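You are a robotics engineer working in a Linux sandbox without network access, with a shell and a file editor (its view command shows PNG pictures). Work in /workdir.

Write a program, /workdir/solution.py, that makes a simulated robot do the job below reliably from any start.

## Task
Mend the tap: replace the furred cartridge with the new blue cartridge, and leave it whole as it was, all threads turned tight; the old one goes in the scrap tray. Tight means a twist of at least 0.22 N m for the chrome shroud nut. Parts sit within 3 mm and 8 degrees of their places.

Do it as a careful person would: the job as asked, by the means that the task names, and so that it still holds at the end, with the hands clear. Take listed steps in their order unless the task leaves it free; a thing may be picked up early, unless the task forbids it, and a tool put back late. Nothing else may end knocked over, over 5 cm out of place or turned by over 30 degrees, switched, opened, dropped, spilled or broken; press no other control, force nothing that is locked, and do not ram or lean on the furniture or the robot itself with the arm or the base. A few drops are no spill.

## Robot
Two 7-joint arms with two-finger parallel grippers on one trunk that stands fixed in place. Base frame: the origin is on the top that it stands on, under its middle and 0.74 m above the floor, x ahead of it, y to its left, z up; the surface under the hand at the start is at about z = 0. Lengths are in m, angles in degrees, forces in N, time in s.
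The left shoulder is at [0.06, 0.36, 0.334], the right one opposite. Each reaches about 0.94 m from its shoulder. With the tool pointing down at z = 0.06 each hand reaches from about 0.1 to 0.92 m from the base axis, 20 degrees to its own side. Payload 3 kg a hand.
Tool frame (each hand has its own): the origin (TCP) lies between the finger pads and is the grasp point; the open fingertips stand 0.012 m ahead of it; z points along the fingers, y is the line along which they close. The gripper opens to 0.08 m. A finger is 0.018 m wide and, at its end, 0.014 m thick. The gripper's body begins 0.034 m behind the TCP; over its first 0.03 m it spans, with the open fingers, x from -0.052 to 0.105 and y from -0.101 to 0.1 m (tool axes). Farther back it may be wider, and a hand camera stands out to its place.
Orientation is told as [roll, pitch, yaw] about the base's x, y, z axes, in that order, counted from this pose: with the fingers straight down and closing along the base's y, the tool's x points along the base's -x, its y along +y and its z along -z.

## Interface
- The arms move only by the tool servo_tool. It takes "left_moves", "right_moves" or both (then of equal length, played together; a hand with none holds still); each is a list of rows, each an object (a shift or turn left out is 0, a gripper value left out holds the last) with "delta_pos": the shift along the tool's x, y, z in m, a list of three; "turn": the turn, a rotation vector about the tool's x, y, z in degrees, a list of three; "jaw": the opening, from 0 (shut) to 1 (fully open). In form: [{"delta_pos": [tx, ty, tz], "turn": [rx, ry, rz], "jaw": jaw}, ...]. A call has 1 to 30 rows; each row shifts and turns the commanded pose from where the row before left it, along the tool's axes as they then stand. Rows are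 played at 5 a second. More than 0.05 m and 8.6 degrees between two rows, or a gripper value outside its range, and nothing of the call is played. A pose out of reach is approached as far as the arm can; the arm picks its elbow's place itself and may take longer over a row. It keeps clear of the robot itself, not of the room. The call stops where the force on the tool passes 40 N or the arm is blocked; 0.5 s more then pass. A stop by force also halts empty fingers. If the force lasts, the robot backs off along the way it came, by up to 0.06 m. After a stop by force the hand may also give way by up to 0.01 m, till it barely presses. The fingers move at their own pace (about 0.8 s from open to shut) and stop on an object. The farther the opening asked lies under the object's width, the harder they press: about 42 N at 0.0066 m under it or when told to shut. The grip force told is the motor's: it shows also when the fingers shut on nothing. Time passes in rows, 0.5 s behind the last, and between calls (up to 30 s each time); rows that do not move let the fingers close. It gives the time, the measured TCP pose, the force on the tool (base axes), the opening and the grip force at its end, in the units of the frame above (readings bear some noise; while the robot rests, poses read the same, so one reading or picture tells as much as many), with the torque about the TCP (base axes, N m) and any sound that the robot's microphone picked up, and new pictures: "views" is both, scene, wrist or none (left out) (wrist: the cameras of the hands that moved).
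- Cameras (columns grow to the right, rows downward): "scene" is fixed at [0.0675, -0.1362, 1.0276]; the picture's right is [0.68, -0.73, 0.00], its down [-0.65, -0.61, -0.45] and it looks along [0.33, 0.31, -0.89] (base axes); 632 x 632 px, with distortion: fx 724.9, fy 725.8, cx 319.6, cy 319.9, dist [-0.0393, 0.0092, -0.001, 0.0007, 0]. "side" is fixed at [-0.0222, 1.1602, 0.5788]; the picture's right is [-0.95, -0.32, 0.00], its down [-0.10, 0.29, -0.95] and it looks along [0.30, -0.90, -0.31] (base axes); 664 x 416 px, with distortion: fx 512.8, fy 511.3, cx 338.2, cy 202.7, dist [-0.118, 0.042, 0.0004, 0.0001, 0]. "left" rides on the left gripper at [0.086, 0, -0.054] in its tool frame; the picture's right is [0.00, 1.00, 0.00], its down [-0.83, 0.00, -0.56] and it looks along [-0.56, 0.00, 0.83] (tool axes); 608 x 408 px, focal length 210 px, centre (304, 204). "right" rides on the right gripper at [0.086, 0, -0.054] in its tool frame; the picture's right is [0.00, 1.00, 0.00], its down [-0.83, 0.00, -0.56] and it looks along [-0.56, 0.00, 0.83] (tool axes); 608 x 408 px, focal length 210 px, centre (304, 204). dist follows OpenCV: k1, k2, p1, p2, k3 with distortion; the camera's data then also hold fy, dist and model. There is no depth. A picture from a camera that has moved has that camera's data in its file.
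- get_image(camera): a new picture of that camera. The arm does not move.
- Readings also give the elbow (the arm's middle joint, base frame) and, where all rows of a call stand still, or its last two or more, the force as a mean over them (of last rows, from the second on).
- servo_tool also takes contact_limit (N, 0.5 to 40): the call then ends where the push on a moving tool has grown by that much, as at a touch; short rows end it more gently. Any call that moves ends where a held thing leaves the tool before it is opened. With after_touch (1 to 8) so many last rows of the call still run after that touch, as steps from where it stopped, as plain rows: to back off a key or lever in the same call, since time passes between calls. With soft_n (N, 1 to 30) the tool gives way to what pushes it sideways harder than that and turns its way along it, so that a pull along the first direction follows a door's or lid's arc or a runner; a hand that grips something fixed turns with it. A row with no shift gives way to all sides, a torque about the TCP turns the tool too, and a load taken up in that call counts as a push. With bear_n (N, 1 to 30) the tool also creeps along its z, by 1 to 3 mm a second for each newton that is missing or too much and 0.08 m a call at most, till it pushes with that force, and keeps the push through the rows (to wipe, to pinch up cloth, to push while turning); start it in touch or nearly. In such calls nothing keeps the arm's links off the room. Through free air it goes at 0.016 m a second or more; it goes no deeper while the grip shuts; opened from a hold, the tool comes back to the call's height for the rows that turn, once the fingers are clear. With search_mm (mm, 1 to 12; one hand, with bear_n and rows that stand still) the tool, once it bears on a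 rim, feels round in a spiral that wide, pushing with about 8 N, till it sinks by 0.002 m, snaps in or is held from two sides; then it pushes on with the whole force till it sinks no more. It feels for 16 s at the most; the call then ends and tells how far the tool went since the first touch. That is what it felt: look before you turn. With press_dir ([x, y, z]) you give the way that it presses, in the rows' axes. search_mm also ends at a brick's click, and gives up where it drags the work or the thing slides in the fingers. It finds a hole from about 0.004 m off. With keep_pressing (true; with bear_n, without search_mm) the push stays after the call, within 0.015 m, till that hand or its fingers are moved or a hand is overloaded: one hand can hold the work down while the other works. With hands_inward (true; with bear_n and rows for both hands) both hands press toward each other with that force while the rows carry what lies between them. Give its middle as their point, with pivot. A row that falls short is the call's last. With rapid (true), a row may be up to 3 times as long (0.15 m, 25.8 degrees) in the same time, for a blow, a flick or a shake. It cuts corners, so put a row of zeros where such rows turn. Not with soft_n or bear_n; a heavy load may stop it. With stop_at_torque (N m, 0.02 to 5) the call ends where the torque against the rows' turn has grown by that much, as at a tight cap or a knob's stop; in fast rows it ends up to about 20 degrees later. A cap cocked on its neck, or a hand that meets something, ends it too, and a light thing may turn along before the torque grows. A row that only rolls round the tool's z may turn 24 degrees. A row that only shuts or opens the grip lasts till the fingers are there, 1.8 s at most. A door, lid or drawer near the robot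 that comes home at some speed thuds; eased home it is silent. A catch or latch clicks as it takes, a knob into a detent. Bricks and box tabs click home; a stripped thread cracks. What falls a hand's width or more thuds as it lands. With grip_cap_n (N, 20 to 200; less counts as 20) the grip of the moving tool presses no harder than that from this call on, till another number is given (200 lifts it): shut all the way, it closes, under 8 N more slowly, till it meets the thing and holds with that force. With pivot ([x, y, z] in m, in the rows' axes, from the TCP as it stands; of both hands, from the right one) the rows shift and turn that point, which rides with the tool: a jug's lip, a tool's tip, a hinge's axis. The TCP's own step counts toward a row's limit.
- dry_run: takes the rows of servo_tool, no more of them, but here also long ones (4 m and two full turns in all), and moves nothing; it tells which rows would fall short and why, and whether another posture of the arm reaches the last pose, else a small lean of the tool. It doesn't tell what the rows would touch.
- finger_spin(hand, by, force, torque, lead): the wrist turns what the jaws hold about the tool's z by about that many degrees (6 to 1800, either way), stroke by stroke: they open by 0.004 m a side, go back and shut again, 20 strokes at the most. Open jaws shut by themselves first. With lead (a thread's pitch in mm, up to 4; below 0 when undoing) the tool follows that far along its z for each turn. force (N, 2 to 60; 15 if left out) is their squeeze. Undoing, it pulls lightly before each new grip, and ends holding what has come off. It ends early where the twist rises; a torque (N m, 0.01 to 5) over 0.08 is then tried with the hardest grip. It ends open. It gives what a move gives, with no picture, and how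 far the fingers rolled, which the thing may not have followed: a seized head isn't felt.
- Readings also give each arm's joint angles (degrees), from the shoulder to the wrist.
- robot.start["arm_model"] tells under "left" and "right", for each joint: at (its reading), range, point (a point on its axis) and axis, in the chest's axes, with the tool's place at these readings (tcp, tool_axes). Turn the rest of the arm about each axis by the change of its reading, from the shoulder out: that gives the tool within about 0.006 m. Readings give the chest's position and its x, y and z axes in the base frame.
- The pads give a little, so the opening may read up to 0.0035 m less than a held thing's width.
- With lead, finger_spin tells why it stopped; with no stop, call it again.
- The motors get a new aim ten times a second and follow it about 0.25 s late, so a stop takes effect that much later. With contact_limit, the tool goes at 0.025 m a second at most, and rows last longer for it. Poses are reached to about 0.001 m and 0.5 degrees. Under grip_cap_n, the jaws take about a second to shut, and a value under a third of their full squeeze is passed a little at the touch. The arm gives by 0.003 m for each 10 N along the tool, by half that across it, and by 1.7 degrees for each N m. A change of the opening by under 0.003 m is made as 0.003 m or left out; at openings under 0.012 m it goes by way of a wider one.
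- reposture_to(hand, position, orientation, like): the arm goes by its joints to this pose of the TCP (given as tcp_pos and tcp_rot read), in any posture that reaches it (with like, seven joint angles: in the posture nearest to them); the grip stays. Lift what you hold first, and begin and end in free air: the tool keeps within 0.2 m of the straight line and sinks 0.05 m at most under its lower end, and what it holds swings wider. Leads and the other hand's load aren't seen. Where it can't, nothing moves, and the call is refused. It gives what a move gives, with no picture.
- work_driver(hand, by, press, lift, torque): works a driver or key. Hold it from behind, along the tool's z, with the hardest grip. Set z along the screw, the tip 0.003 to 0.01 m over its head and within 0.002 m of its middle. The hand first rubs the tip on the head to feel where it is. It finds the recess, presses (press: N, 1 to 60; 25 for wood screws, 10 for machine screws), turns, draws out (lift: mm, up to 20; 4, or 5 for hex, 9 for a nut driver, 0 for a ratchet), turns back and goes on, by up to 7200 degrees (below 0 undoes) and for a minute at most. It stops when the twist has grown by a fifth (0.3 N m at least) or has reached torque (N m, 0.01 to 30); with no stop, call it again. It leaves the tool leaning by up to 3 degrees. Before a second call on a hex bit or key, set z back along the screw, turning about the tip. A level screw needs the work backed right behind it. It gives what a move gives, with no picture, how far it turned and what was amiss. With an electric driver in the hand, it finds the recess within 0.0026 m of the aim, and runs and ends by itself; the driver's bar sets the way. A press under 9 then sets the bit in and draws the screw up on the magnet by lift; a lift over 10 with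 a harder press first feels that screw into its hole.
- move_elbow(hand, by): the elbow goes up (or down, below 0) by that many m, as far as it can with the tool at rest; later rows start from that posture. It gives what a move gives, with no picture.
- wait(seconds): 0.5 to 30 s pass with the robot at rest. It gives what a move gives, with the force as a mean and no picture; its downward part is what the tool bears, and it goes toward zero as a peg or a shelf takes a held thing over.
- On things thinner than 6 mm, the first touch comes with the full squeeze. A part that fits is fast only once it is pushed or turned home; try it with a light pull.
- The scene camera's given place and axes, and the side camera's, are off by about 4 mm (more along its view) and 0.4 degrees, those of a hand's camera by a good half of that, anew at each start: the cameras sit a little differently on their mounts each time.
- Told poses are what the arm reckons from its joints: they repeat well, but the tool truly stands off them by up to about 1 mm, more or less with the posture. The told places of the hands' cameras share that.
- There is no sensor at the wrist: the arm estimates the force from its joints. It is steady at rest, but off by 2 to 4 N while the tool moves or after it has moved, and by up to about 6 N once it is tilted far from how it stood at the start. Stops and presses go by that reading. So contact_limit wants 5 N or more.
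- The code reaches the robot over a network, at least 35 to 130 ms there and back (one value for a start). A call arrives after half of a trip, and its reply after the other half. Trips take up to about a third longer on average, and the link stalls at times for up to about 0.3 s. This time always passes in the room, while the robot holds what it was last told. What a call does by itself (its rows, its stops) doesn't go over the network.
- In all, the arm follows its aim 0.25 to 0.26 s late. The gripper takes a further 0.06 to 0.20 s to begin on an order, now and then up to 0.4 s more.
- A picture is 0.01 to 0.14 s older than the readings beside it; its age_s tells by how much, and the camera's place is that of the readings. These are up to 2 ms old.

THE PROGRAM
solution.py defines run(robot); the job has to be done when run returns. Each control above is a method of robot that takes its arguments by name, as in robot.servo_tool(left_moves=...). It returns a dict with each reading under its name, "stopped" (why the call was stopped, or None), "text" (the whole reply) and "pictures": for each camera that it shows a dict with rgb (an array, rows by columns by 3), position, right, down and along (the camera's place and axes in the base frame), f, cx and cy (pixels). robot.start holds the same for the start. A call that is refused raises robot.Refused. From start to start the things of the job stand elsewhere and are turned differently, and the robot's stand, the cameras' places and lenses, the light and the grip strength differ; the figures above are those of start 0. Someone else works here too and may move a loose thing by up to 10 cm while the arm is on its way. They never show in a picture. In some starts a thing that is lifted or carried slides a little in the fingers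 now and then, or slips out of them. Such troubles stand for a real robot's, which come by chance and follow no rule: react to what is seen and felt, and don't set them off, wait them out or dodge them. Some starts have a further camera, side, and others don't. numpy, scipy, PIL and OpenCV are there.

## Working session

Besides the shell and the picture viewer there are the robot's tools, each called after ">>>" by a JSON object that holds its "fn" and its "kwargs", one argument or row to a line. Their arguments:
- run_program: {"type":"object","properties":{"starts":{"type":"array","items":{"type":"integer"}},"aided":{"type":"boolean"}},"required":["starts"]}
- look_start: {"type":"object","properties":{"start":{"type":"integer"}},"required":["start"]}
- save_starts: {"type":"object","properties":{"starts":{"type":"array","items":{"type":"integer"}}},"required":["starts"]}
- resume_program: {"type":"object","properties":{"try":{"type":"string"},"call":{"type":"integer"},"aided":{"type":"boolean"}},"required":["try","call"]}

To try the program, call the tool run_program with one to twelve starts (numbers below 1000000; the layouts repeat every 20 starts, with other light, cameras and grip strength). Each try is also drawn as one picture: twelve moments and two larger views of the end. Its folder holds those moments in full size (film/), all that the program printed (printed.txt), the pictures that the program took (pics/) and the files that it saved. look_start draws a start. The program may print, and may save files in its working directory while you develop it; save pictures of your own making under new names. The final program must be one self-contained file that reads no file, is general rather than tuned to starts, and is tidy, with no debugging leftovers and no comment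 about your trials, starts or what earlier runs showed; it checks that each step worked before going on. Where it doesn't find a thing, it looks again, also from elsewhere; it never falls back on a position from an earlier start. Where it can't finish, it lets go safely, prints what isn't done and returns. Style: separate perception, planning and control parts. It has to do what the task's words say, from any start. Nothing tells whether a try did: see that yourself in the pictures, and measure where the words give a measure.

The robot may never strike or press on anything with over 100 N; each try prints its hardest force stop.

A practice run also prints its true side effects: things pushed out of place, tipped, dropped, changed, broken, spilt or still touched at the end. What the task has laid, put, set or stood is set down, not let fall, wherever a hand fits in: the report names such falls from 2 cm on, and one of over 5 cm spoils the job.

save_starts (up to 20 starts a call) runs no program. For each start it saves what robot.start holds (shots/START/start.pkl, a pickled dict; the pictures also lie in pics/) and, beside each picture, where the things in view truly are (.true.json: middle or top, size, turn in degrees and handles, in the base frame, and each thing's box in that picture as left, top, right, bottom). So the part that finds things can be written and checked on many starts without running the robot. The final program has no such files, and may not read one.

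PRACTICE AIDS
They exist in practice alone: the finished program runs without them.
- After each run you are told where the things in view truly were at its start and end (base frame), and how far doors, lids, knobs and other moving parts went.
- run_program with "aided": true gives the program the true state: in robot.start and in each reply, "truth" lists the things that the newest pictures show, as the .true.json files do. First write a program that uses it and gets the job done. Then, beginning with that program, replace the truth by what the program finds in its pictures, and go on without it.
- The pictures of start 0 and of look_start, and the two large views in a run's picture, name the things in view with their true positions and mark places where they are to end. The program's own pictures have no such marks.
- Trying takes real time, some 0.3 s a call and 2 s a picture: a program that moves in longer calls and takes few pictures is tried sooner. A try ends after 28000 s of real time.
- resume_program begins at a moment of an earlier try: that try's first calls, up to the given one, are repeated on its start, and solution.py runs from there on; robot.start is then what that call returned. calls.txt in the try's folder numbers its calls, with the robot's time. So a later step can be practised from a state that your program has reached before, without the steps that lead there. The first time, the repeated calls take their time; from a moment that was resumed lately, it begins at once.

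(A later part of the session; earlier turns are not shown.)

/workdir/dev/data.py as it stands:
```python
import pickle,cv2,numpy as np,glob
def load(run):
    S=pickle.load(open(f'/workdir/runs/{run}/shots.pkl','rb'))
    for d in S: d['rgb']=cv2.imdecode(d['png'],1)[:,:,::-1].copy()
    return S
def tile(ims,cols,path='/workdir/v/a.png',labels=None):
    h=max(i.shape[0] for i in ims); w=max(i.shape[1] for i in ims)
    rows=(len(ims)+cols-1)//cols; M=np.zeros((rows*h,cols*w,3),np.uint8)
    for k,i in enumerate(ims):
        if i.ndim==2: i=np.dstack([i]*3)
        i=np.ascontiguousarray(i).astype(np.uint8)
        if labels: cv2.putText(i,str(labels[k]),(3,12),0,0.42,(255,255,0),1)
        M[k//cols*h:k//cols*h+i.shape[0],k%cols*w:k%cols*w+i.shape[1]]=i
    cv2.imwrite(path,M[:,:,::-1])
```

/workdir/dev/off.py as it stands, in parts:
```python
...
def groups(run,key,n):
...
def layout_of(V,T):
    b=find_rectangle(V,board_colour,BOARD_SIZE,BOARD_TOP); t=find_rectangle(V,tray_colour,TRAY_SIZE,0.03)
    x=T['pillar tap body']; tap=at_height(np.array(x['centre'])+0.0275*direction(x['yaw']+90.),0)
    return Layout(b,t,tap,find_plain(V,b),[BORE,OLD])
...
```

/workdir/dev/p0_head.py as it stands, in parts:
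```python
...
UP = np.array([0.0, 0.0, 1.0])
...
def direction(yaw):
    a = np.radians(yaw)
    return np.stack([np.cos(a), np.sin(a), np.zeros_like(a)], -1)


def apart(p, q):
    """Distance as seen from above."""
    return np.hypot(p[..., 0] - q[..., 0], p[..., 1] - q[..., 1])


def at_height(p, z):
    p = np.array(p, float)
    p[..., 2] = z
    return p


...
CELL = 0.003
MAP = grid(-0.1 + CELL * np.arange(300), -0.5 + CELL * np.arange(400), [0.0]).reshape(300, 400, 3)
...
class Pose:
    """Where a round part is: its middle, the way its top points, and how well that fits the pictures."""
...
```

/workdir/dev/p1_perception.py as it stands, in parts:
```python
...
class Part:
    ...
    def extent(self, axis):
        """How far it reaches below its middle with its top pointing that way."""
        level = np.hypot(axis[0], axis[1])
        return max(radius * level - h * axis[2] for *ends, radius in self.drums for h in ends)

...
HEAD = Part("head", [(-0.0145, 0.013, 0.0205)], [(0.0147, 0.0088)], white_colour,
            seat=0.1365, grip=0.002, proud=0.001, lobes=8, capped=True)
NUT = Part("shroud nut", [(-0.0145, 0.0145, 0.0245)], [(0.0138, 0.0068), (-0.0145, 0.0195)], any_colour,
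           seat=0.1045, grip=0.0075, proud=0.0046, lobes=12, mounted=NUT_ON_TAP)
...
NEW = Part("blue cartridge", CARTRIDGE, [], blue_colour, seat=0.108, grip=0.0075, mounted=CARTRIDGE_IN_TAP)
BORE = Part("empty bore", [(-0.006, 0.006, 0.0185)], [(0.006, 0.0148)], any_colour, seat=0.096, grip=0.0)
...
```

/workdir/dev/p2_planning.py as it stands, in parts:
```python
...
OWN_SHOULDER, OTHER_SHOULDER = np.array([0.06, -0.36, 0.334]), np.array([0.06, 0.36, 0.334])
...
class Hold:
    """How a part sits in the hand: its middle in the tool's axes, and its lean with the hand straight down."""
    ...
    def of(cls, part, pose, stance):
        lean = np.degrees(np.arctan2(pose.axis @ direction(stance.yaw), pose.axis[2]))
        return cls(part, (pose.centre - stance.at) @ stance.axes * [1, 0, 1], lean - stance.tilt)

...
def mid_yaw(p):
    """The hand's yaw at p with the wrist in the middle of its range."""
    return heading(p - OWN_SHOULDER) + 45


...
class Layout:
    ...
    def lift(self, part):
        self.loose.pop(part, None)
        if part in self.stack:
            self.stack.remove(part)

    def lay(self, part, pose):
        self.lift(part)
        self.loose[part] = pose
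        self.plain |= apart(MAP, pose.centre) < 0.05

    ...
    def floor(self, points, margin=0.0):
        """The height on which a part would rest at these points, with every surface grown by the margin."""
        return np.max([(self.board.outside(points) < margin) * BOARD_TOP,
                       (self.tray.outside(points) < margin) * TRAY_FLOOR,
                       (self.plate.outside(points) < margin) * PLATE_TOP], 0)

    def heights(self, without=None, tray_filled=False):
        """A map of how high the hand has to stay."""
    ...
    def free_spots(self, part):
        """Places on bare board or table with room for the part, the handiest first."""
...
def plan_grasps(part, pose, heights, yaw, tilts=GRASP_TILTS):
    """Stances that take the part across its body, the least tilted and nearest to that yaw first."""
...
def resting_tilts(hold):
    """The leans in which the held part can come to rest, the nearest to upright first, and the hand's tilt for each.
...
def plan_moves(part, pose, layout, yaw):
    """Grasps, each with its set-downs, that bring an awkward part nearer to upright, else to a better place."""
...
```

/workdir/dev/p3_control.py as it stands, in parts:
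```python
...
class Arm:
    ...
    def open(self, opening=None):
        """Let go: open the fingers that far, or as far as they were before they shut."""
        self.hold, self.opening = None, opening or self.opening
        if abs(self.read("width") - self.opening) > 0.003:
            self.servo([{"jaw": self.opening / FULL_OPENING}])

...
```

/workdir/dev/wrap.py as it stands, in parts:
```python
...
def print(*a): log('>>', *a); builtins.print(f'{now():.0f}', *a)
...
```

```bash
cd /workdir/dev; sed -n 331,660p p3_control.py
```

```text
        return self.lookout.layout

    # ---- taking and setting down

    def close_in(self, part, grasp):
        if not self.arm.go(grasp, step=0.005, contact_limit=10):
            raise Mishap(f"the fingers met something on their way to the {part.name}")
        self.arm.shut_on(part)

    def take_loose(self, part, pose, views, grasp):
        arm = self.arm
        arm.open(part.opening)
        arm.travel(grasp.shifted(HOVER * UP), self.layout.heights())
        seen = find_again(part, views + [self.lookout.view(ALL_ROWS)], pose)
        if seen is None:
            raise Mishap(f"the {part.name} isn't where it was")
        self.close_in(part, grasp.shifted(seen.centre - pose.centre))
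        self.layout.lift(part)
        arm.hold = Hold.of(part, seen, arm.stance)
        arm.rise(arm.height + 0.02, step=0.005)

    def take_from_tap(self, part, pose, views):
        arm, layout = self.arm, self.layout
        grasp = Stance(pose.centre + part.grip * UP, grip_yaw(part, pose, views, -90 if part is NUT else 0))
        arm.open(part.opening)
        arm.travel(grasp.shifted(HOVER * UP), layout.heights())
        self.close_in(part, grasp)
        if part is NUT and not (pose.centre[2] > NUT.seat + 0.003 and arm.pulls_free()):
            self.unscrew()
        layout.lift(part)
        arm.hold = Hold(part, part.grip * UP, 0.0)
        if not arm.go(arm.aim.at_height(self.over_tap(part)), step=0.003):
            arm.open()
            raise Mishap(f"the {part.name} doesn't come off")

    def over_tap(self, part):
        """The height of the hand at which the held part is well clear of the tap."""
        return self.layout.top + part.half + part.grip + 0.02

    def set_down(self, stance):
        """Lower the held part until it touches and let go; tells whether it is then seen to rest there."""
        arm, hold = self.arm, self.arm.hold
        arm.travel(stance.shifted(0.025 * UP), self.layout.heights())
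        if not arm.feel_down(stance.at[2], 0.014) or arm.height > stance.at[2] + 0.018:
            raise Mishap(f"the {hold.part.name} doesn't come to rest there")
        pose, touch = hold.settled(stance), arm.aim
        hold = replace(hold, offset=(hold.pose(stance).centre - touch.at) @ touch.axes)
        arm.open()
        self.layout.lay(hold.part, pose)
        for _ in range(4):
            arm.rise(stance.at[2] + HOVER)
            view = self.lookout.view(ALL_ROWS)
            rests = find_again(hold.part, [view], pose) is not None
            if rests or not self.lookout.clings(hold, view):
                return rests
            arm.rock(touch)
        raise Mishap(f"the {hold.part.name} clings to a finger")

    def park(self):
        arm, part = self.arm, self.arm.hold.part
        stances = (stance for stance, _ in plan_parking(arm.hold, self.layout, arm.aim.yaw))
        stance = arm.first_in_reach(stances, self.layout.heights())
        if stance is None:
            raise Mishap(f"there is no room for the {part.name}")
        if not self.set_down(stance):
            raise Mishap(f"the {part.name} didn't stay where it was set down")

    def rearrange(self, part, pose, views):
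        """Move a part that isn't upright or stands out of easy reach."""
        heights = self.layout.heights()
        for grasp, parkings in plan_moves(part, pose, self.layout, grip_yaw(part, pose, views)):
            if self.arm.reaches([grasp], heights):
                for stance, following in islice(parkings, 8):
                    if self.arm.reaches([grasp, stance, following], heights):
                        self.take_loose(part, pose, views, grasp)
                        self.set_down(stance)
                        return
        raise Mishap(f"the {part.name} can't be taken where it is")

    def make_ready(self, part):
        """Get the part upright where the hand can take it from above; gives its pose, views and that grasp."""
        for _ in range(5):
            pose, views = self.lookout.locate(part)
            if part in self.layout.stack:
                return pose, views, None
            if pose.lean < 10:
                heights = self.layout.heights(without=part)
                grasps = plan_grasps(part, pose, heights, grip_yaw(part, pose, views), tilts=[0])
                grasp = self.arm.first_in_reach(grasps, heights)
                if grasp:
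                    return pose, views, grasp
            self.rearrange(part, pose, views)
        raise Mishap(f"the {part.name} doesn't get upright")

    # ---- work on the tap

    def regrip(self, gripped, z, turn):
        """Let go of the nut, which was gripped in that stance, and wind the hand back for the next stroke.

        Half a turn swings an off-centre hand across the nut's axis, so the axis lies midway.
        """
        arm = self.arm
        axis = at_height((gripped.at + arm.stance.at) / 2, z)
        yaw = mid_yaw(axis) + turn
        yaw += wrap(arm.stance.yaw - yaw, NUT_LOBE)
        arm.open()
        arm.roll(yaw - arm.aim.yaw)
        arm.resync()
        arm.go(Stance(axis, yaw))

    def unscrew(self):
        """Turn the gripped nut back, half a turn a stroke, until it follows a light pull."""
        arm, gripped, z = self.arm, self.arm.stance, self.arm.aim.at[2]
        for _ in range(12):
            if not arm.roll(180, THREAD_PITCH / 2):
                raise Mishap("the shroud nut doesn't turn")
            if arm.pulls_free():
                return
            z += THREAD_PITCH / 2
            self.regrip(gripped, z, -90)
            arm.shut_on(NUT)
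            gripped = arm.stance
        raise Mishap("the shroud nut doesn't come free")

    def seat(self, yaw):
        """Lower the held part onto the tap, feeling for its place if it lands on a rim."""
        arm, layout, hold, part = self.arm, self.layout, self.arm.hold, self.arm.hold.part
        goal = Stance(at_height(layout.tap, part.seat + part.proud) - attitude(yaw, 0) @ hold.offset, yaw)
        arm.travel(goal.at_height(self.over_tap(part)), layout.heights())
        if not arm.feel_down(goal.at[2], 0.004):
            raise Mishap(f"the {part.name} finds nothing to rest on")
        if arm.height > goal.at[2] + 0.0025:
            arm.servo([{}] * 10, bear_n=9, search_mm=4)
            arm.resync()
        excess = arm.height - goal.at[2]
        if excess > 0.0025 and excess > 0.003 + fit_slide(part, self.lookout.view(ALL_ROWS), hold.pose(arm.stance).centre):
            raise Mishap(f"the {part.name} doesn't go onto the tap")
        arm.open()
        layout.mount(part)
        arm.rise(SAFE_HEIGHT)

    def touch_top(self):
        """Rest the fingertips on the tap's top part, astride the spindle; gives how far it stands proud."""
        arm, layout = self.arm, self.layout
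        goal = Stance(at_height(layout.tap, layout.stack[-1].shoulder + FINGER_TIP), mid_yaw(layout.tap))
        arm.open(0.02)
        arm.travel(goal.shifted(0.03 * UP), layout.heights())
        if not arm.feel_down(goal.at[2], 0.005):
            part = layout.stack.pop()
            raise Mishap(f"the {part.name} isn't on the tap")
        return arm.height - goal.at[2]

    def wring(self, idle):
        """Turn on in small steps; tells whether the twist got to TIGHT and stayed there."""
        arm, firm = self.arm, 0
        while firm < 2 and arm.aim.yaw > mid_yaw(arm.aim.at) - 145 and arm.roll(-2):
            firm = firm + 1 if arm.read("wrist_torque")[2] - idle > TIGHT else 0
        return firm == 2

    # ---- the steps

    def get_ready(self):
        self.left.rise(LEFT_REST.at[2])
        self.arm.rise(SURVEY_HEIGHT)
        if not self.left.go(LEFT_REST):
            raise Mishap("the left hand doesn't get out of the way")
        self.first_lobe = self.lookout.get_bearings()

    def take_off(self, part):
        self.lookout.survey()
        pose, views = self.lookout.locate(part)
        if part in self.layout.stack:
            self.take_from_tap(part, pose, views)
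            yaw = self.arm.aim.yaw
            self.park()
            if part is HEAD:
                self.head_turn += self.arm.aim.yaw - yaw
        elif self.make_ready(part)[2] is None:
            raise Mishap(f"the {part.name} is back on the tap")

    def scrap(self):
        arm, layout = self.arm, self.layout
        self.lookout.survey()
        self.lookout.sight_tray()
        pose, views = self.lookout.locate(OLD)
        if OLD in layout.stack:
            self.take_from_tap(OLD, pose, views)
        else:
            heights = layout.heights(without=OLD)
            grasp = arm.first_in_reach(plan_grasps(OLD, pose, heights, mid_yaw(pose.centre)), heights)
            if grasp is None and layout.in_tray(OLD):
                return
            if grasp is None:
                raise Mishap("the furred cartridge can't be taken where it is")
            self.take_loose(OLD, pose, views, grasp)
        stance = arm.first_in_reach(plan_scrapping(arm.hold, layout), layout.heights())
        if stance is None:
            raise Mishap("the tray is out of reach")
        if not self.set_down(stance):
            self.lookout.locate(OLD)
        self.lookout.sight_tray()
        if not layout.in_tray(OLD):
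            raise Mishap("the furred cartridge isn't in the tray")

    def put_on(self, part):
        arm, yaw = self.arm, mid_yaw(self.layout.tap)
        if part not in self.layout.stack:
            self.lookout.sight_tap()
        pose, views, grasp = self.make_ready(part)
        if grasp is None:
            self.take_from_tap(part, pose, views)
        else:
            self.take_loose(part, pose, views, grasp)
        if part is HEAD:
            self.head_turn += wrap(lobe_yaw(HEAD, views, pose) - self.first_lobe - self.head_turn, 360 / HEAD.lobes)
            yaw = unwound(arm.aim.yaw - self.head_turn, self.layout.tap)
            yaw -= 360 / HEAD.lobes * np.trunc((yaw - mid_yaw(self.layout.tap)) / 150)
        self.seat(yaw)
        if part is HEAD:
            self.head_turn = 0.0
        if self.touch_top() > part.proud + 0.0025:
            raise Mishap(f"the {part.name} stands proud")

    def tighten(self):
        """Screw the nut down, half a turn a stroke, until two strokes running end tight."""
        arm = self.arm
        pose, views = self.lookout.sight_tap()
        start = Stance(at_height(pose.centre, NUT.seat + NUT.proud + 0.006), grip_yaw(NUT, pose, views, 90))
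        arm.open(NUT.opening)
        arm.travel(start.shifted(HOVER * UP), self.layout.heights())
        if not arm.go(start, step=0.005, contact_limit=10):
            raise Mishap("the fingers met something on their way to the shroud nut")
        was_tight = False
        for _ in range(13):
            idle = arm.read("wrist_torque")[2]
            arm.shut_on(NUT)
            gripped = arm.stance
            tight = not arm.roll(-180, -THREAD_PITCH, 6.0, stop_at_torque=0.35) and self.wring(idle)
            if tight and was_tight and gripped.yaw - arm.stance.yaw < 40:
                break
            was_tight = tight
            self.regrip(gripped, start.at[2], 90)
        else:
            raise Mishap("the shroud nut doesn't get tight")
        arm.open()
        arm.rise(SAFE_HEIGHT)
        if self.touch_top() > 0.0025:
            raise Mishap("the shroud nut is tight before it is home")

    def press_head(self):
        arm = self.arm
        self.touch_top()
        for _ in range(12):
            if not arm.servo([{"delta_pos": [0, 0, 0.0015]}, {}]) or "snap" in arm.reply["text"]:
                break
        snapped = "snap" in arm.reply["text"]
        arm.resync()
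        arm.rise(SAFE_HEIGHT)
        if not snapped and self.touch_top() > 0.0008:
            raise Mishap("the head doesn't snap home")

    def look_over(self):
        self.lookout.sight_tap()
        self.lookout.survey()
        self.lookout.locate(OLD)
        if not self.layout.in_tray(OLD):
            self.scrap()
        self.arm.rise(SAFE_HEIGHT)

    def recover(self):
        """Let go of what is fast, set down what is loose, and get clear."""
        self.lookout.swing = wrap(self.lookout.swing + 25, 80)
        self.lookout.mishap_at = self.arm.stance.at
        try:
            if self.arm.hold is None:
                self.arm.open()
            self.arm.rise(SAFE_HEIGHT, step=0.01)
            if self.arm.hold:
                self.park()
        except Mishap as mishap:
            print(f"While getting clear: {mishap}.")
            if self.arm.hold:
                self.arm.feel_down(0.0, 0.0)
                self.arm.open()
                self.arm.rise(SAFE_HEIGHT)

    def attempt(self, step):
        for _ in range(ATTEMPTS):
            try:
                step()
                return True
            except Mishap as mishap:
                print(f"Trying again: {mishap}.")
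                self.recover()
        return False

    def mend(self):
        steps = [("find the tap", self.get_ready),
                 ("stand the blue cartridge ready", lambda: self.make_ready(NEW)),
                 ("take the head off", lambda: self.take_off(HEAD)),
                 ("take the shroud nut off", lambda: self.take_off(NUT)),
                 ("put the furred cartridge in the tray", self.scrap),
                 ("put the blue cartridge in", lambda: self.put_on(NEW)),
                 ("put the shroud nut on", lambda: self.put_on(NUT)),
                 ("tighten the shroud nut", self.tighten),
                 ("put the head on", lambda: self.put_on(HEAD)),
                 ("press the head home", self.press_head),
                 ("look the work over", self.look_over)]
        for done, (_, step) in enumerate(steps):
            if not self.attempt(step):
                print("Not done: " + "; ".join(name for name, _ in steps[done:]) + ".")
                return
        print("The tap is mended.")


def run(robot):
    Fitter(robot).mend()
```

```bash
cd /workdir/dev; cat u6.py; echo ------; cat off.py; echo ------; cat wrap.py; echo -----; cat drop.py; echo -----; cat lg.sh; cat sumlog.py; cat ed.py; ls ../runs | tail -20; nproc
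```

```text
from off import *
# planning coverage: random poses round the board with head and nut parked
import sys
G=groups('035_start16','survey',3); V,T,t,tag=G[0]
L=layout_of(V,T); L.stack=[BORE,NEW]; L.lay(HEAD,Pose(np.array([0.26,-0.006,0.0145])))
rng=np.random.default_rng(1)
for part,leans in ((NEW,[90]),(NUT,[0,90,180])):
  for lean in leans:
    res=[];t0=time.time()
    for k in range(24):
        while True:
            p=L.tap+np.array([rng.uniform(-0.28,0.11),rng.uniform(-0.2,0.3),0])
            if L.plate.outside(p)>0.03 and L.tray.outside(p)>0.03 and L.spout.outside(p)>0.01 and on_map(L.plain,p) and apart(p,L.loose[HEAD].centre)>0.055: break
        ax=Rotation.from_euler('yz',[lean,rng.uniform(0,360)],degrees=True).apply(UP)
        pose=Pose(at_height(p,L.floor(p)+part.extent(ax)),ax); s=''
        for step in range(6):
            L.lay(part,pose)
            if pose.lean<10 and next_grasp(part,pose,L.heights(without=part),mid_yaw(pose.centre)): break
            m=next(((g,x[0]) for g,P in plan_moves(part,pose,L,mid_yaw(pose.centre)) for x in islice(P,1)),None)
            if m is None: s+=f'FAIL{((pose.centre-L.tap)[:2]*1000).round()}'; break
            pose=Hold.of(part,pose,m[0]).settled(m[1]); s+=f'({m[0].tilt:.0f},{m[1].tilt:.0f})'
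        L.lift(part); res.append(s or '-')
    print(part.name,lean,round(time.time()-t0),' '.join(res))
------
from data import *
exec(open('/workdir/dev/p0_head.py').read()+open('/workdir/dev/p1_perception.py').read()+open('/workdir/dev/p2_planning.py').read())
import time,itertools
np.set_printoptions(precision=2,suppress=True,linewidth=200)
NAMES={HEAD:'white tap head',NUT:'chrome shroud nut',OLD:'furred cartridge',NEW:'blue cartridge'}
def groups(run,key,n):
    S=load(run); G=[]
    for tag,g in itertools.groupby(S,key=lambda d:d['tag']):
        g=list(g)
        if key in tag.split('/')[-1]:
            for i in range(0,len(g)-n+1,n):
                T={}
                for d in g[i:i+n]: T.update(d['truth'])
                G.append(([View(d,S[-1]['mount']) for d in g[i:i+n]],T,g[i]['t'],tag))
    return G
def layout_of(V,T):
    b=find_rectangle(V,board_colour,BOARD_SIZE,BOARD_TOP); t=find_rectangle(V,tray_colour,TRAY_SIZE,0.03)
    x=T['pillar tap body']; tap=at_height(np.array(x['centre'])+0.0275*direction(x['yaw']+90.),0)
    return Layout(b,t,tap,find_plain(V,b),[BORE,OLD])
def crop(v,p,r=40,k=3):
    u,w=np.rint(v.project(np.array(p,float))).astype(int); im=np.pad(v.rgb,((r,r),(r,r),(0,0)))
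    u=np.clip(u,0,607); w=np.clip(w,0,407)
    return cv2.resize(im[w:w+2*r,u:u+2*r],None,fx=k,fy=k,interpolation=cv2.INTER_CUBIC).clip(0,255)
------


# ---------------- dev wrapper ----------------
import pickle, builtins, traceback, time, functools
np.set_printoptions(precision=1, suppress=True, linewidth=200)
LOG = open('log.txt', 'w'); SHOTS = []; TRUTH = {}; CTX = []; F = [None]
NAMES = {HEAD: 'white tap head', NUT: 'chrome shroud nut', OLD: 'furred cartridge', NEW: 'blue cartridge'}
def now(): return F[0].arm.reply['t'] if F[0] else 0
def log(*a): LOG.write(f"{now():6.1f} " + ' ' * len(CTX) + ' '.join(str(x) for x in a) + '\n'); LOG.flush()
def print(*a): log('>>', *a); builtins.print(f'{now():.0f}', *a)
def err(part, pose):
    x = TRUTH.get(NAMES.get(part))
    s = f"{part.name} at {pose.centre*1000} lean {pose.lean:.0f} score {pose.score:.2f}"
    return s + (f" err {(pose.centre - x['centre'])*1000} tilt {x['tilt']}" if x else '')
def show(x):
    if isinstance(x, Part): return x.name
    if isinstance(x, Stance): return f"<{x.at*1000} y{x.yaw:.0f} t{x.tilt:.0f}>"
    if isinstance(x, (float, np.floating)): return f'{x:.4f}'
    if isinstance(x, (bool, np.bool_, int)): return str(x)
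    return '.'
def trace(cls, name, pre=False, post=True):
    f = getattr(cls, name)
    def g(self, *a, **k):
        head = name + '(' + ','.join(show(x) for x in a) + ')'
        if pre: log(head)
        CTX.append(head)
        try: r = f(self, *a, **k)
        finally: CTX.pop()
        if post:
            A = F[0].arm
            log(head, '->', show(r), show(A.stance), 'w', round(float(A.read('width')) * 1000, 1), 'F', A.read('contact_force'), 'Tz', A.read('wrist_torque')[2])
        return r
    setattr(cls, name, g)
for n in 'take_off scrap put_on tighten press_head look_over rearrange recover set_down seat unscrew take_loose take_from_tap'.split(): trace(Fitter, n, True, False)
for n in 'survey sight_tap sight_tray examine fell_on_tap search clings get_bearings'.split(): trace(Lookout, n, False, False)
for n in 'touch_top wring'.split(): trace(Fitter, n)
for n in 'feel_down shut_on roll rock'.split(): trace(Arm, n)
def spy(name, fmt):
    f = globals()[name]
    def g(*a, **k):
        t = time.process_time(); r = f(*a, **k); s = fmt(r, *a)
        if s: log(name, CTX[-1].split('(')[0] if CTX else '', s, f'[{time.process_time()-t:.1f}s]' * (time.process_time() - t > 1))
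        return r
    globals()[name] = g
def tap_err(p):
    x = TRUTH.get('pillar tap body')
    return (p - np.array(x['centre']) - 0.0275 * direction(x['yaw'] + 90.))[:2] * 1000 if x else ''
spy('fit_on_tap', lambda r, part, views, *a: len(views) > 1 and (err(part, r) if part is not BORE else f'bore {r.score:.2f} err {tap_err(r.centre)}'))
spy('fit_loose', lambda r, part, *a: (not CTX or 'examine' not in CTX[-1] or part.name in CTX[-1] or r[0].score > 0.25) and err(part, r[0]) + ' next ' + str([(round(x.lean), round(x.score, 2)) for x in r[1:3]]))
spy('fit_again', lambda r, part, *a: err(part, r))
spy('fit_askew', lambda r, part, v, p: 0 < p.score < r.score - 0.05 and err(part, r))
spy('fit_perched', lambda r, part, *a: err(part, r))
spy('fit_slide', lambda r, part, v, c: f"{r:.4f} true {c[2] - TRUTH[NAMES[part]]['centre'][2] if NAMES[part] in TRUTH else ''}")
spy('lobe_yaw', lambda r, *a: f"{a[0].name} err {wrap(r - TRUTH.get(NAMES[a[0]], {}).get('yaw', 0) - 180 / a[0].lobes, 360 / a[0].lobes)}")
spy('calibrate', lambda r, *a: f"{r[0]*1000} err {tap_err(r[1])}")
spy('find_rectangle', lambda r, v, c, size, h: 'None' if r is None else size == TRAY_SIZE and 'scrap tray' in TRUTH and f"tray err {(r.centre - TRUTH['scrap tray']['centre'])[:2]*1000} {wrap(r.yaw - TRUTH['scrap tray']['yaw'], 180):.0f}")
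GOALS = ['']
_reaches = Arm.reaches
def reaches(self, goals, heights): GOALS[0] = ''.join(show(g) for g in [self.aim] + goals); return _reaches(self, goals, heights)
Arm.reaches = reaches
class Proxy:
    def __init__(s, robot): s.r = robot; s.start = robot.start; s.Refused = robot.Refused; s.no = 0
    def __getattr__(s, k): return getattr(s.r, k)
    def get_image(s, camera):
        r = s.r.get_image(camera=camera); p = r['pictures'][camera]; A = F[0].arm
        T = {x['name']: x for x in r.get('truth') or []}; TRUTH.update(T)
        d = {k: v for k, v in p.items() if k != 'rgb'}
        d.update(png=cv2.imencode('.webp', p['rgb'][:, :, ::-1], [cv2.IMWRITE_WEBP_QUALITY, 97])[1], tag='/'.join(CTX), tcp=A.stance.at, rot=A.axes, truth=T, t=now(), mount=F[0].lookout.mount)
        d['q'] = A.read('joint angles'); SHOTS.append(d); return r
    def reposture_to(s, **k):
        q = F[0].arm.read('joint angles'); r = s.r.reposture_to(**k); log('reposture', q, '->', np.array(r['right_joint angles']), r['stopped']); return r
    def dry_run(s, **k):
        r = s.r.dry_run(**k)
        if 'every row is in reach' not in r['text']: log('dry', GOALS[0], r['text'][28:130].replace('\n', ' '))
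        return r
    def servo_tool(s, **k):
        r = s.r.servo_tool(**k)
        n = [x[:130] for x in r['text'].split('\n') if not x.startswith(('left_', 'right_', 'chest', 't:', 'stops so')) and 'joints allow' not in x and 'as much as was asked' not in x]
        if n and not (k.get('contact_limit') == 6 and len(n) == 1 and r['stopped'] and 'left the' not in r['text']): log('note', np.array(r['right_tcp_pos']) * 1000, n)
        return r
FAULTS = {}
def run(robot):
    try:
        F[0] = Fitter(Proxy(robot))
        if 'inject' in globals(): inject(F[0])
        F[0].mend()
    except SystemError: pass
    except Exception: builtins.print(traceback.format_exc()[-900:]); log(traceback.format_exc())
    finally:
        pickle.dump(SHOTS, open('shots.pkl', 'wb')); log('pictures', len(SHOTS), 'cpu', round(time.process_time()))
-----
HAZARD, MOST = 0.03, 1
def inject(f):
    A = f.arm; rng = np.random.default_rng(int(abs(A.robot.start['right_tcp_pos'][0]) * 1e4 + np.asarray(A.robot.start['pictures']['right']['rgb']).sum() % 1000))
    count = {}; servo = A.servo
    def lossy(rows, **k):
        key = A.hold and (A.hold.part.name, CTX[0])
        if key and count.get(key, 0) < MOST and not k:
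            for i, row in enumerate(rows[:27]):
                if row and rng.random() < HAZARD:
                    count[key] = count.get(key, 0) + 1
                    hold, A.hold = A.hold, None
                    servo(rows[:i] + [dict(row, jaw=min(1, (2 * hold.part.radius + 0.01) / 0.08))] + rows[i + 1:i + 2])
                    log('DROP', key, show(A.stance)); servo([{}] * 3)
                    A.resync(); raise Mishap(f'INJECTED drop of the {hold.part.name}')
        return servo(rows, **k)
    A.servo = lossy
-----
#!/bin/bash
# lg.sh run t0 t1
awk -v a=$2 -v b=$3 '$1>=a && $1<=b' /workdir/runs/$1/log.txt | grep -v "roll(\|fit_again survey\|tray err\|lobe_yaw\|recover()" | awk '/ dry /{n++; if(n%8!=1) next} {print}' | sed -E 's/ +/ /g; s/\[ /[/g; s/ next .*//; s/ Tz .*//; s/shroud nut/NUT/g; s/blue cartridge/NEW/g; s/furred cartridge/OLD/g' | cut -c1-${4:-150}
import sys,re,glob
for r in sys.argv[1:]:
  for f in sorted(glob.glob(f'/workdir/runs/{r}*/log.txt')):
    L=open(f).read().split('\n'); print('==',f.split('/')[-2],L[-2].strip())
    sc={}; E=[]
    for l in L:
        m=re.search(r'(fit_\w+) (\w*) +(head|shroud nut|furred cartridge|blue cartridge) at .* score (\S+) err \[(.*?)\]',l)
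        if m:
            e=[float(x) for x in m[5].split()]
            if max(map(abs,e))<8 and not (m[2]=='examine' and False): sc.setdefault(m[2],[]).append(float(m[4])); E.append((max(abs(e[0]),abs(e[1])),m[2],m[3][:4],l.split()[0]))
        if re.search(r'>>|fit_slide|fit_askew|None|Trace|wring|rearrange|calibrate',l) or ('note' in l and not re.search(r"\['heard: (pop|snap)'\]|torque grew",l)): print('  ',re.sub(' +',' ',l)[:170])
    print('   min scores',{k:min(v) for k,v in sc.items()},'worst',sorted([e for e in E if e[1]!='survey'])[-2:])
    print('   touch',re.findall(r'touch_top\(\) -> (\S+)',' '.join(L)),'dry',sum(' dry ' in l for l in L),'strokes',sum('roll(180,' in l for l in L),sum('roll(-180,' in l for l in L),'pop/snap',sum('pop' in l for l in L),sum('snap' in l for l in L))
class E:
    def __init__(s,f): s.f='/workdir/dev/'+f; s.s=open(s.f).read()
    def __enter__(s): return s
    def __exit__(s,t,*a):
        if t is None: open(s.f,'w').write(s.s)
    def sub(s,a,b):
        assert s.s.count(a)==1,(s.s.count(a),a); s.s=s.s.replace(a,b)
    def cut(s,a,b,new):
        assert s.s.count(a)==1,(s.s.count(a),a); i=s.s.index(a); j=s.s.index(b,i+1); s.s=s.s[:i]+new+s.s[j:]
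027_start1
027_start2
027_start3
027_start4
027_start5
027_start6
027_start8
027_start9
028_start3
029_start3
030_start3
031_start3
032_start6
033_start3
034_start3
035_start11
035_start13
035_start14
035_start16
036_start3
2
```

```bash
cd /workdir/dev; cat > u7.py <<'EOF'
from off import *
G=groups('035_start16','survey',3); V,T,t,tag=G[0]
L=layout_of(V,T); L.stack=[BORE,NEW]; L.lay(HEAD,Pose(np.array([0.26,-0.006,0.0145])))
print(L.tap,L.board,L.tray)
for k,x in T.items(): print(k,np.array(x['centre']),x.get('size'),x.get('yaw'))
H=L.heights()
im=np.clip(H/0.15*255,0,255).astype(np.uint8); im=cv2.applyColorMap(im,cv2.COLORMAP_JET)
sp=L.free_spots(NUT)
for s in sp:
    i,j=np.rint((s[:2]-MAP[0,0,:2])/CELL).astype(int); im[i,j]=255
im=im[::-1,::-1]
im=cv2.resize(im,None,fx=2,fy=2,interpolation=cv2.INTER_NEAREST)
a=np.vstack([cv2.resize(v.rgb[:,:,::-1].astype(np.uint8),(298,200)) for v in V])
cv2.imwrite('/workdir/v/a.png',np.hstack([im,a]))
EOF
python3 u7.py
```

```text
[0.38 0.12 0.  ] Rectangle(centre=array([0.35, 0.22, 0.  ]), yaw=0.0, size=(0.26, 0.38)) Rectangle(centre=array([0.38, 0.29, 0.  ]), yaw=-85.42607879638672, size=(0.12, 0.1))
blue cartridge [0.24 0.17 0.04] [0.028, 0.028, 0.06] -143.0
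chrome shroud nut [0.39 0.12 0.1 ] [0.05, 0.05, 0.029] -90.0
white tap head [0.39 0.12 0.14] [0.042, 0.042, 0.029] -90.0Traceback (most recent call last):
  File "/workdir/dev/u7.py", line 5, in <module>
    for k,x in T.items(): print(k,np.array(x['centre']),x.get('size'),x.get('yaw'))
                                           ~^^^^^^^^^^
KeyError: 'centre'
```

View /workdir/v/a.png

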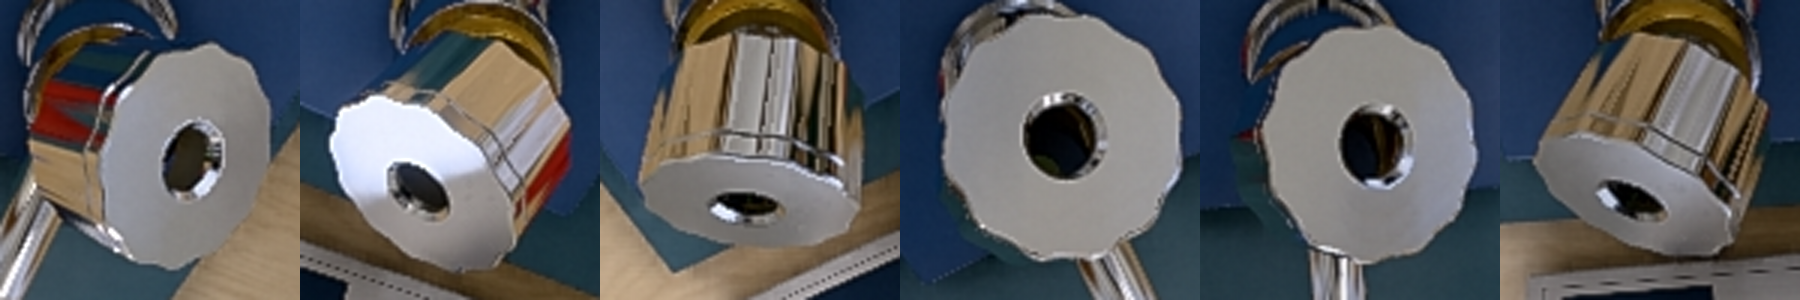

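```bash
cd /workdir/dev; sed -i "s/^for k,x in T.items().*/for k,x in T.items(): print(k,x.get('centre',x.get('top')),x.get('size'),x.get('yaw'))/" u7.py; python3 u7.py
```

```text
[0.38 0.12 0.  ] Rectangle(centre=array([0.35, 0.22, 0.  ]), yaw=0.0, size=(0.26, 0.38)) Rectangle(centre=array([0.38, 0.29, 0.  ]), yaw=-85.42607879638672, size=(0.12, 0.1))
blue cartridge [0.24, 0.168, 0.042] [0.028, 0.028, 0.06] -143.0
chrome shroud nut [0.385, 0.12, 0.104] [0.05, 0.05, 0.029] -90.0
white tap head [0.385, 0.12, 0.137] [0.042, 0.042, 0.029] -90.0
scrap [0.38, 0.292, 0.016] [0.114, 0.094] -85.0
pillar tap body [0.357, 0.12, 0.057] [0.15, 0.166, 0.09] -90.0
tap parts board [0.355, 0.215, 0.006] [0.38, 0.26, 0.012] -90.0
scrap tray [0.38, 0.292, 0.023] [0.12, 0.1, 0.022] -85.0
yellow t-shirt [0.437, -0.145, 0.022] None None
pillar tap leaflet [0.608, 0.212, 0.133] [0.42, 0.193, 0.265] -88.0
```

View /workdir/v/a.png

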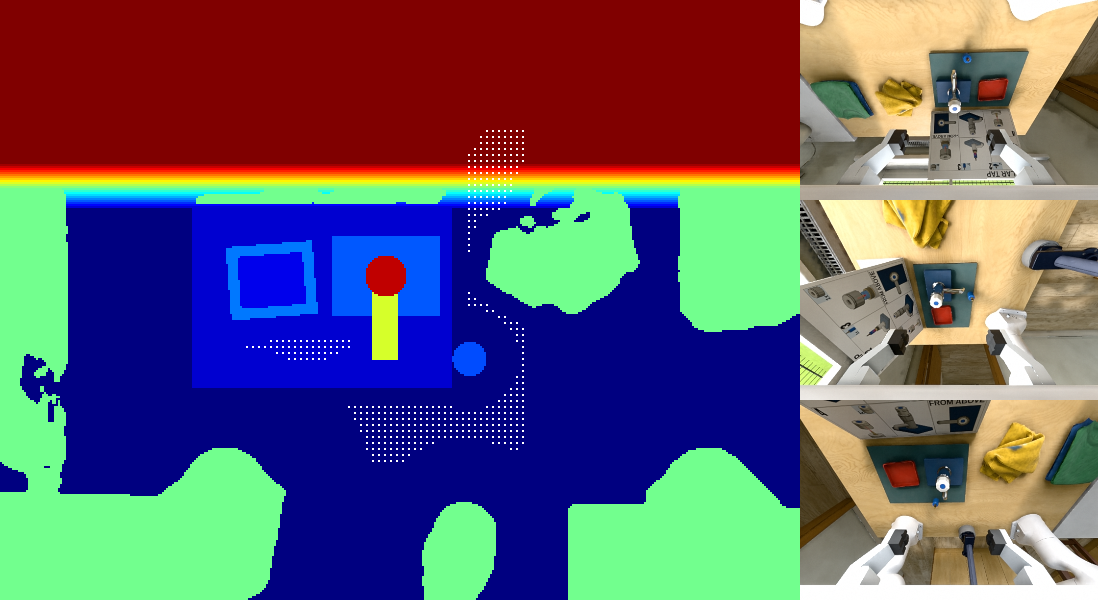

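```bash
cd /workdir/dev; cat > u8.py <<'EOF'
from off import *
G=groups('035_start16','survey',3); V,T,t,tag=G[0]
L=layout_of(V,T); L.stack=[BORE,NEW]; L.lay(HEAD,Pose(np.array([0.26,-0.006,0.0145])))
def terms(at,yaw,tilt):
    back = np.sin(np.radians(tilt)) * direction(yaw) + np.cos(np.radians(tilt)) * UP
    wrist = at + 0.21 * back
    arm = wrist - OWN_SHOULDER
    along, across = (arm * back).sum(-1), np.linalg.norm(np.cross(arm, back), axis=-1)
    stretch, bend = np.hypot(across - 0.088, along), np.degrees(np.arctan2(across, -along))
    return np.array([0.715 - stretch, stretch - 0.21, (bend - 25) / 400, (154 - np.abs(yaw - mid_yaw(at))) / 400,
                   apart(wrist, OTHER_SHOULDER) - 0.2, apart(at, OTHER_SHOULDER) - 0.12,
                   apart(wrist, np.zeros(3)) - 0.12, apart(at, np.zeros(3)) - 0.1])*1000
p=L.tap+np.array([-0.115,0.095,0])
for part,lean in ((NUT,0),(NEW,90)):
  for yaw in (0,60,120):
    ax=Rotation.from_euler('yz',[lean,yaw],degrees=True).apply(UP)
    pose=Pose(at_height(p,L.floor(p)+part.extent(ax)),ax); L.lay(part,pose)
    H=L.heights(without=part)
    g=list(plan_grasps(part,pose,H,mid_yaw(p)))
    print(part.name,yaw,[(round(x.yaw),x.tilt) for x in g])
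    for gg,P in islice(plan_moves(part,pose,L,mid_yaw(p)),12):
        h=Hold.of(part,pose,gg)
        print('  ',round(gg.yaw),gg.tilt,resting_tilts(h),[ (x[0].at*1000,x[0].tilt) for x in islice(P,1)])
    L.lift(part)
    if part is NUT: break
print(terms(at_height(p,0.03),mid_yaw(p),0))
EOF
python3 u8.py
```

```text
shroud nut 0 [(265, 0), (85, 15), (115, 15), (265, -15), (-35, -15), (85, 23), (265, -23), (55, 30), (85, 30)]
   265 0 [(0, 0.0)] [(array([188., 103.,  22.]), 0.0)]
   85 15 [(0, 15.0)] [(array([188., 103.,  20.]), 15.0)]
   115 15 [(0, 15.0)] [(array([188.  , 103.  ,  24.97]), 15.0)]
   265 -15 [(0, -15.0), (90, 59.690697295545306)] [(array([188., 103.,  20.]), -15.0)]
   -35 -15 [(0, -15.0), (90, 59.690697295545306)] [(array([188.  , 103.  ,  21.07]), -15.0)]
   85 23 [(0, 23.0)] [(array([188., 112.,  20.]), 23.0)]
   55 30 [(0, 30.0)] [(array([188.  ,  94.  ,  21.76]), 30.0)]
   85 30 [(0, 30.0)] [(array([188.,  94.,  20.]), 30.0)]
   265 -23 [(0, -23.0), (90, 51.690697295545306)] [(array([188.  ,  94.  ,  26.18]), -23.0)]
blue cartridge 0 []
blue cartridge 60 []
blue cartridge 120 []
[182.66 322.34 140.67 385.    54.78 134.78 224.75 244.75]
```

```bash
cd /workdir; ls shots | tr '\n' ' '; ls shots/0 shots/0/pics; cat dev/data.py; python3 - <<'EOF'
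import json,glob
for s in range(20):
    T={}
    for f in glob.glob(f'/workdir/shots/{s}/pics/*.true.json'):
        d=json.load(open(f)); d=d if isinstance(d,list) else d.get('things',d)
        for x in d: T[x['name']]=x
    print(s,' | '.join(f"{k.split()[-1] if 'tap' in k or 'cartr' not in k else k[:4]} {x.get('centre',x.get('top'))[:2]}" for k,x in T.items() if k not in('chrome shroud nut','scrap','furred cartridge','pillar tap body','pillar tap leaflet')))
EOF
```

```text
0 1 10 11 12 13 14 15 16 17 18 19 2 3 4 5 6 7 8 9 shots/0:
pics
start.pkl

shots/0/pics:
000_left.json
000_left.png
000_left.true.json
000_right.json
000_right.png
000_right.true.json
000_scene.json
000_scene.png
000_scene.true.json
000_side.json
000_side.png
000_side.true.json
import pickle,cv2,numpy as np,glob
def load(run):
    S=pickle.load(open(f'/workdir/runs/{run}/shots.pkl','rb'))
    for d in S: d['rgb']=cv2.imdecode(d['png'],1)[:,:,::-1].copy()
    return S
def tile(ims,cols,path='/workdir/v/a.png',labels=None):
    h=max(i.shape[0] for i in ims); w=max(i.shape[1] for i in ims)
    rows=(len(ims)+cols-1)//cols; M=np.zeros((rows*h,cols*w,3),np.uint8)
    for k,i in enumerate(ims):
        if i.ndim==2: i=np.dstack([i]*3)
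        i=np.ascontiguousarray(i).astype(np.uint8)
        if labels: cv2.putText(i,str(labels[k]),(3,12),0,0.42,(255,255,0),1)
        M[k//cols*h:k//cols*h+i.shape[0],k%cols*w:k%cols*w+i.shape[1]]=i
    cv2.imwrite(path,M[:,:,::-1])
0 blue [0.259, 0.135] | head [0.385, -0.03] | t-shirt [0.437, -0.295] | window [1.015, -0.05] | tray [0.403, 0.132]
1 blue [0.305, 0.202] | head [0.385, -0.03] | tray [0.415, 0.175] | t-shirt [0.437, -0.295]
2 blue [0.236, 0.041] | head [0.385, -0.03] | t-shirt [0.437, -0.295]
3 blue [0.234, 0.164] | head [0.385, -0.03] | tray [0.415, 0.175] | window [1.015, -0.05] | t-shirt [0.437, -0.295]
4 blue [0.255, 0.096] | head [0.385, -0.03] | tray [0.343, 0.193] | window [1.015, -0.05] | board [0.355, 0.065]
5 blue [0.231, 0.11] | head [0.385, -0.03] | t-shirt [0.437, -0.295] | tray [0.415, 0.175]
6 blue [0.291, 0.144] | head [0.385, -0.03] | tray [0.4, 0.131] | window [1.015, -0.05] | t-shirt [0.437, -0.295]
7 blue [0.227, 0.162] | head [0.385, -0.03] | tray [0.415, 0.175] | t-shirt [0.437, -0.295]
8 blue [0.267, 0.383] | head [0.385, 0.17] | tray [0.415, 0.375] | t-shirt [0.437, -0.095] | board [0.355, 0.265]
9 blue [0.233, 0.045] | head [0.385, -0.03] | t-shirt [0.437, -0.295] | tray [0.391, 0.134] | board [0.355, 0.065]
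10 blue [0.222, 0.321] | head [0.335, 0.17] | tray [0.365, 0.375] | board [0.305, 0.265] | t-shirt [0.387, -0.095]
11 blue [0.173, 0.065] | head [0.385, -0.03] | t-shirt [0.437, -0.295] | tray [0.351, 0.149] | board [0.355, 0.065]
12 blue [0.171, 0.087] | head [0.385, -0.03] | t-shirt [0.437, -0.295] | tray [0.382, 0.155] | board [0.355, 0.065]
13 blue [0.238, 0.058] | head [0.385, -0.03] | t-shirt [0.437, -0.295] | tray [0.415, 0.175]
14 blue [0.258, 0.231] | head [0.385, 0.12] | t-shirt [0.437, -0.145]
15 blue [0.24, 0.274] | head [0.385, 0.07] | t-shirt [0.437, -0.195] | tray [0.354, 0.233]
16 blue [0.24, 0.168] | head [0.385, 0.12] | t-shirt [0.437, -0.145] | board [0.355, 0.215] | tray [0.38, 0.292]
17 blue [0.285, 0.075] | head [0.385, -0.03] | t-shirt [0.437, -0.295] | tray [0.415, 0.175] | t-shirt [0.435, -0.56] | t-shirt [0.445, -0.555]
18 blue [0.186, 0.09] | head [0.385, -0.03] | tray [0.393, 0.141] | t-shirt [0.437, -0.295]
19 blue [0.182, 0.223] | head [0.335, 0.12] | t-shirt [0.387, -0.145] | tray [0.365, 0.325] | board [0.305, 0.215]
```

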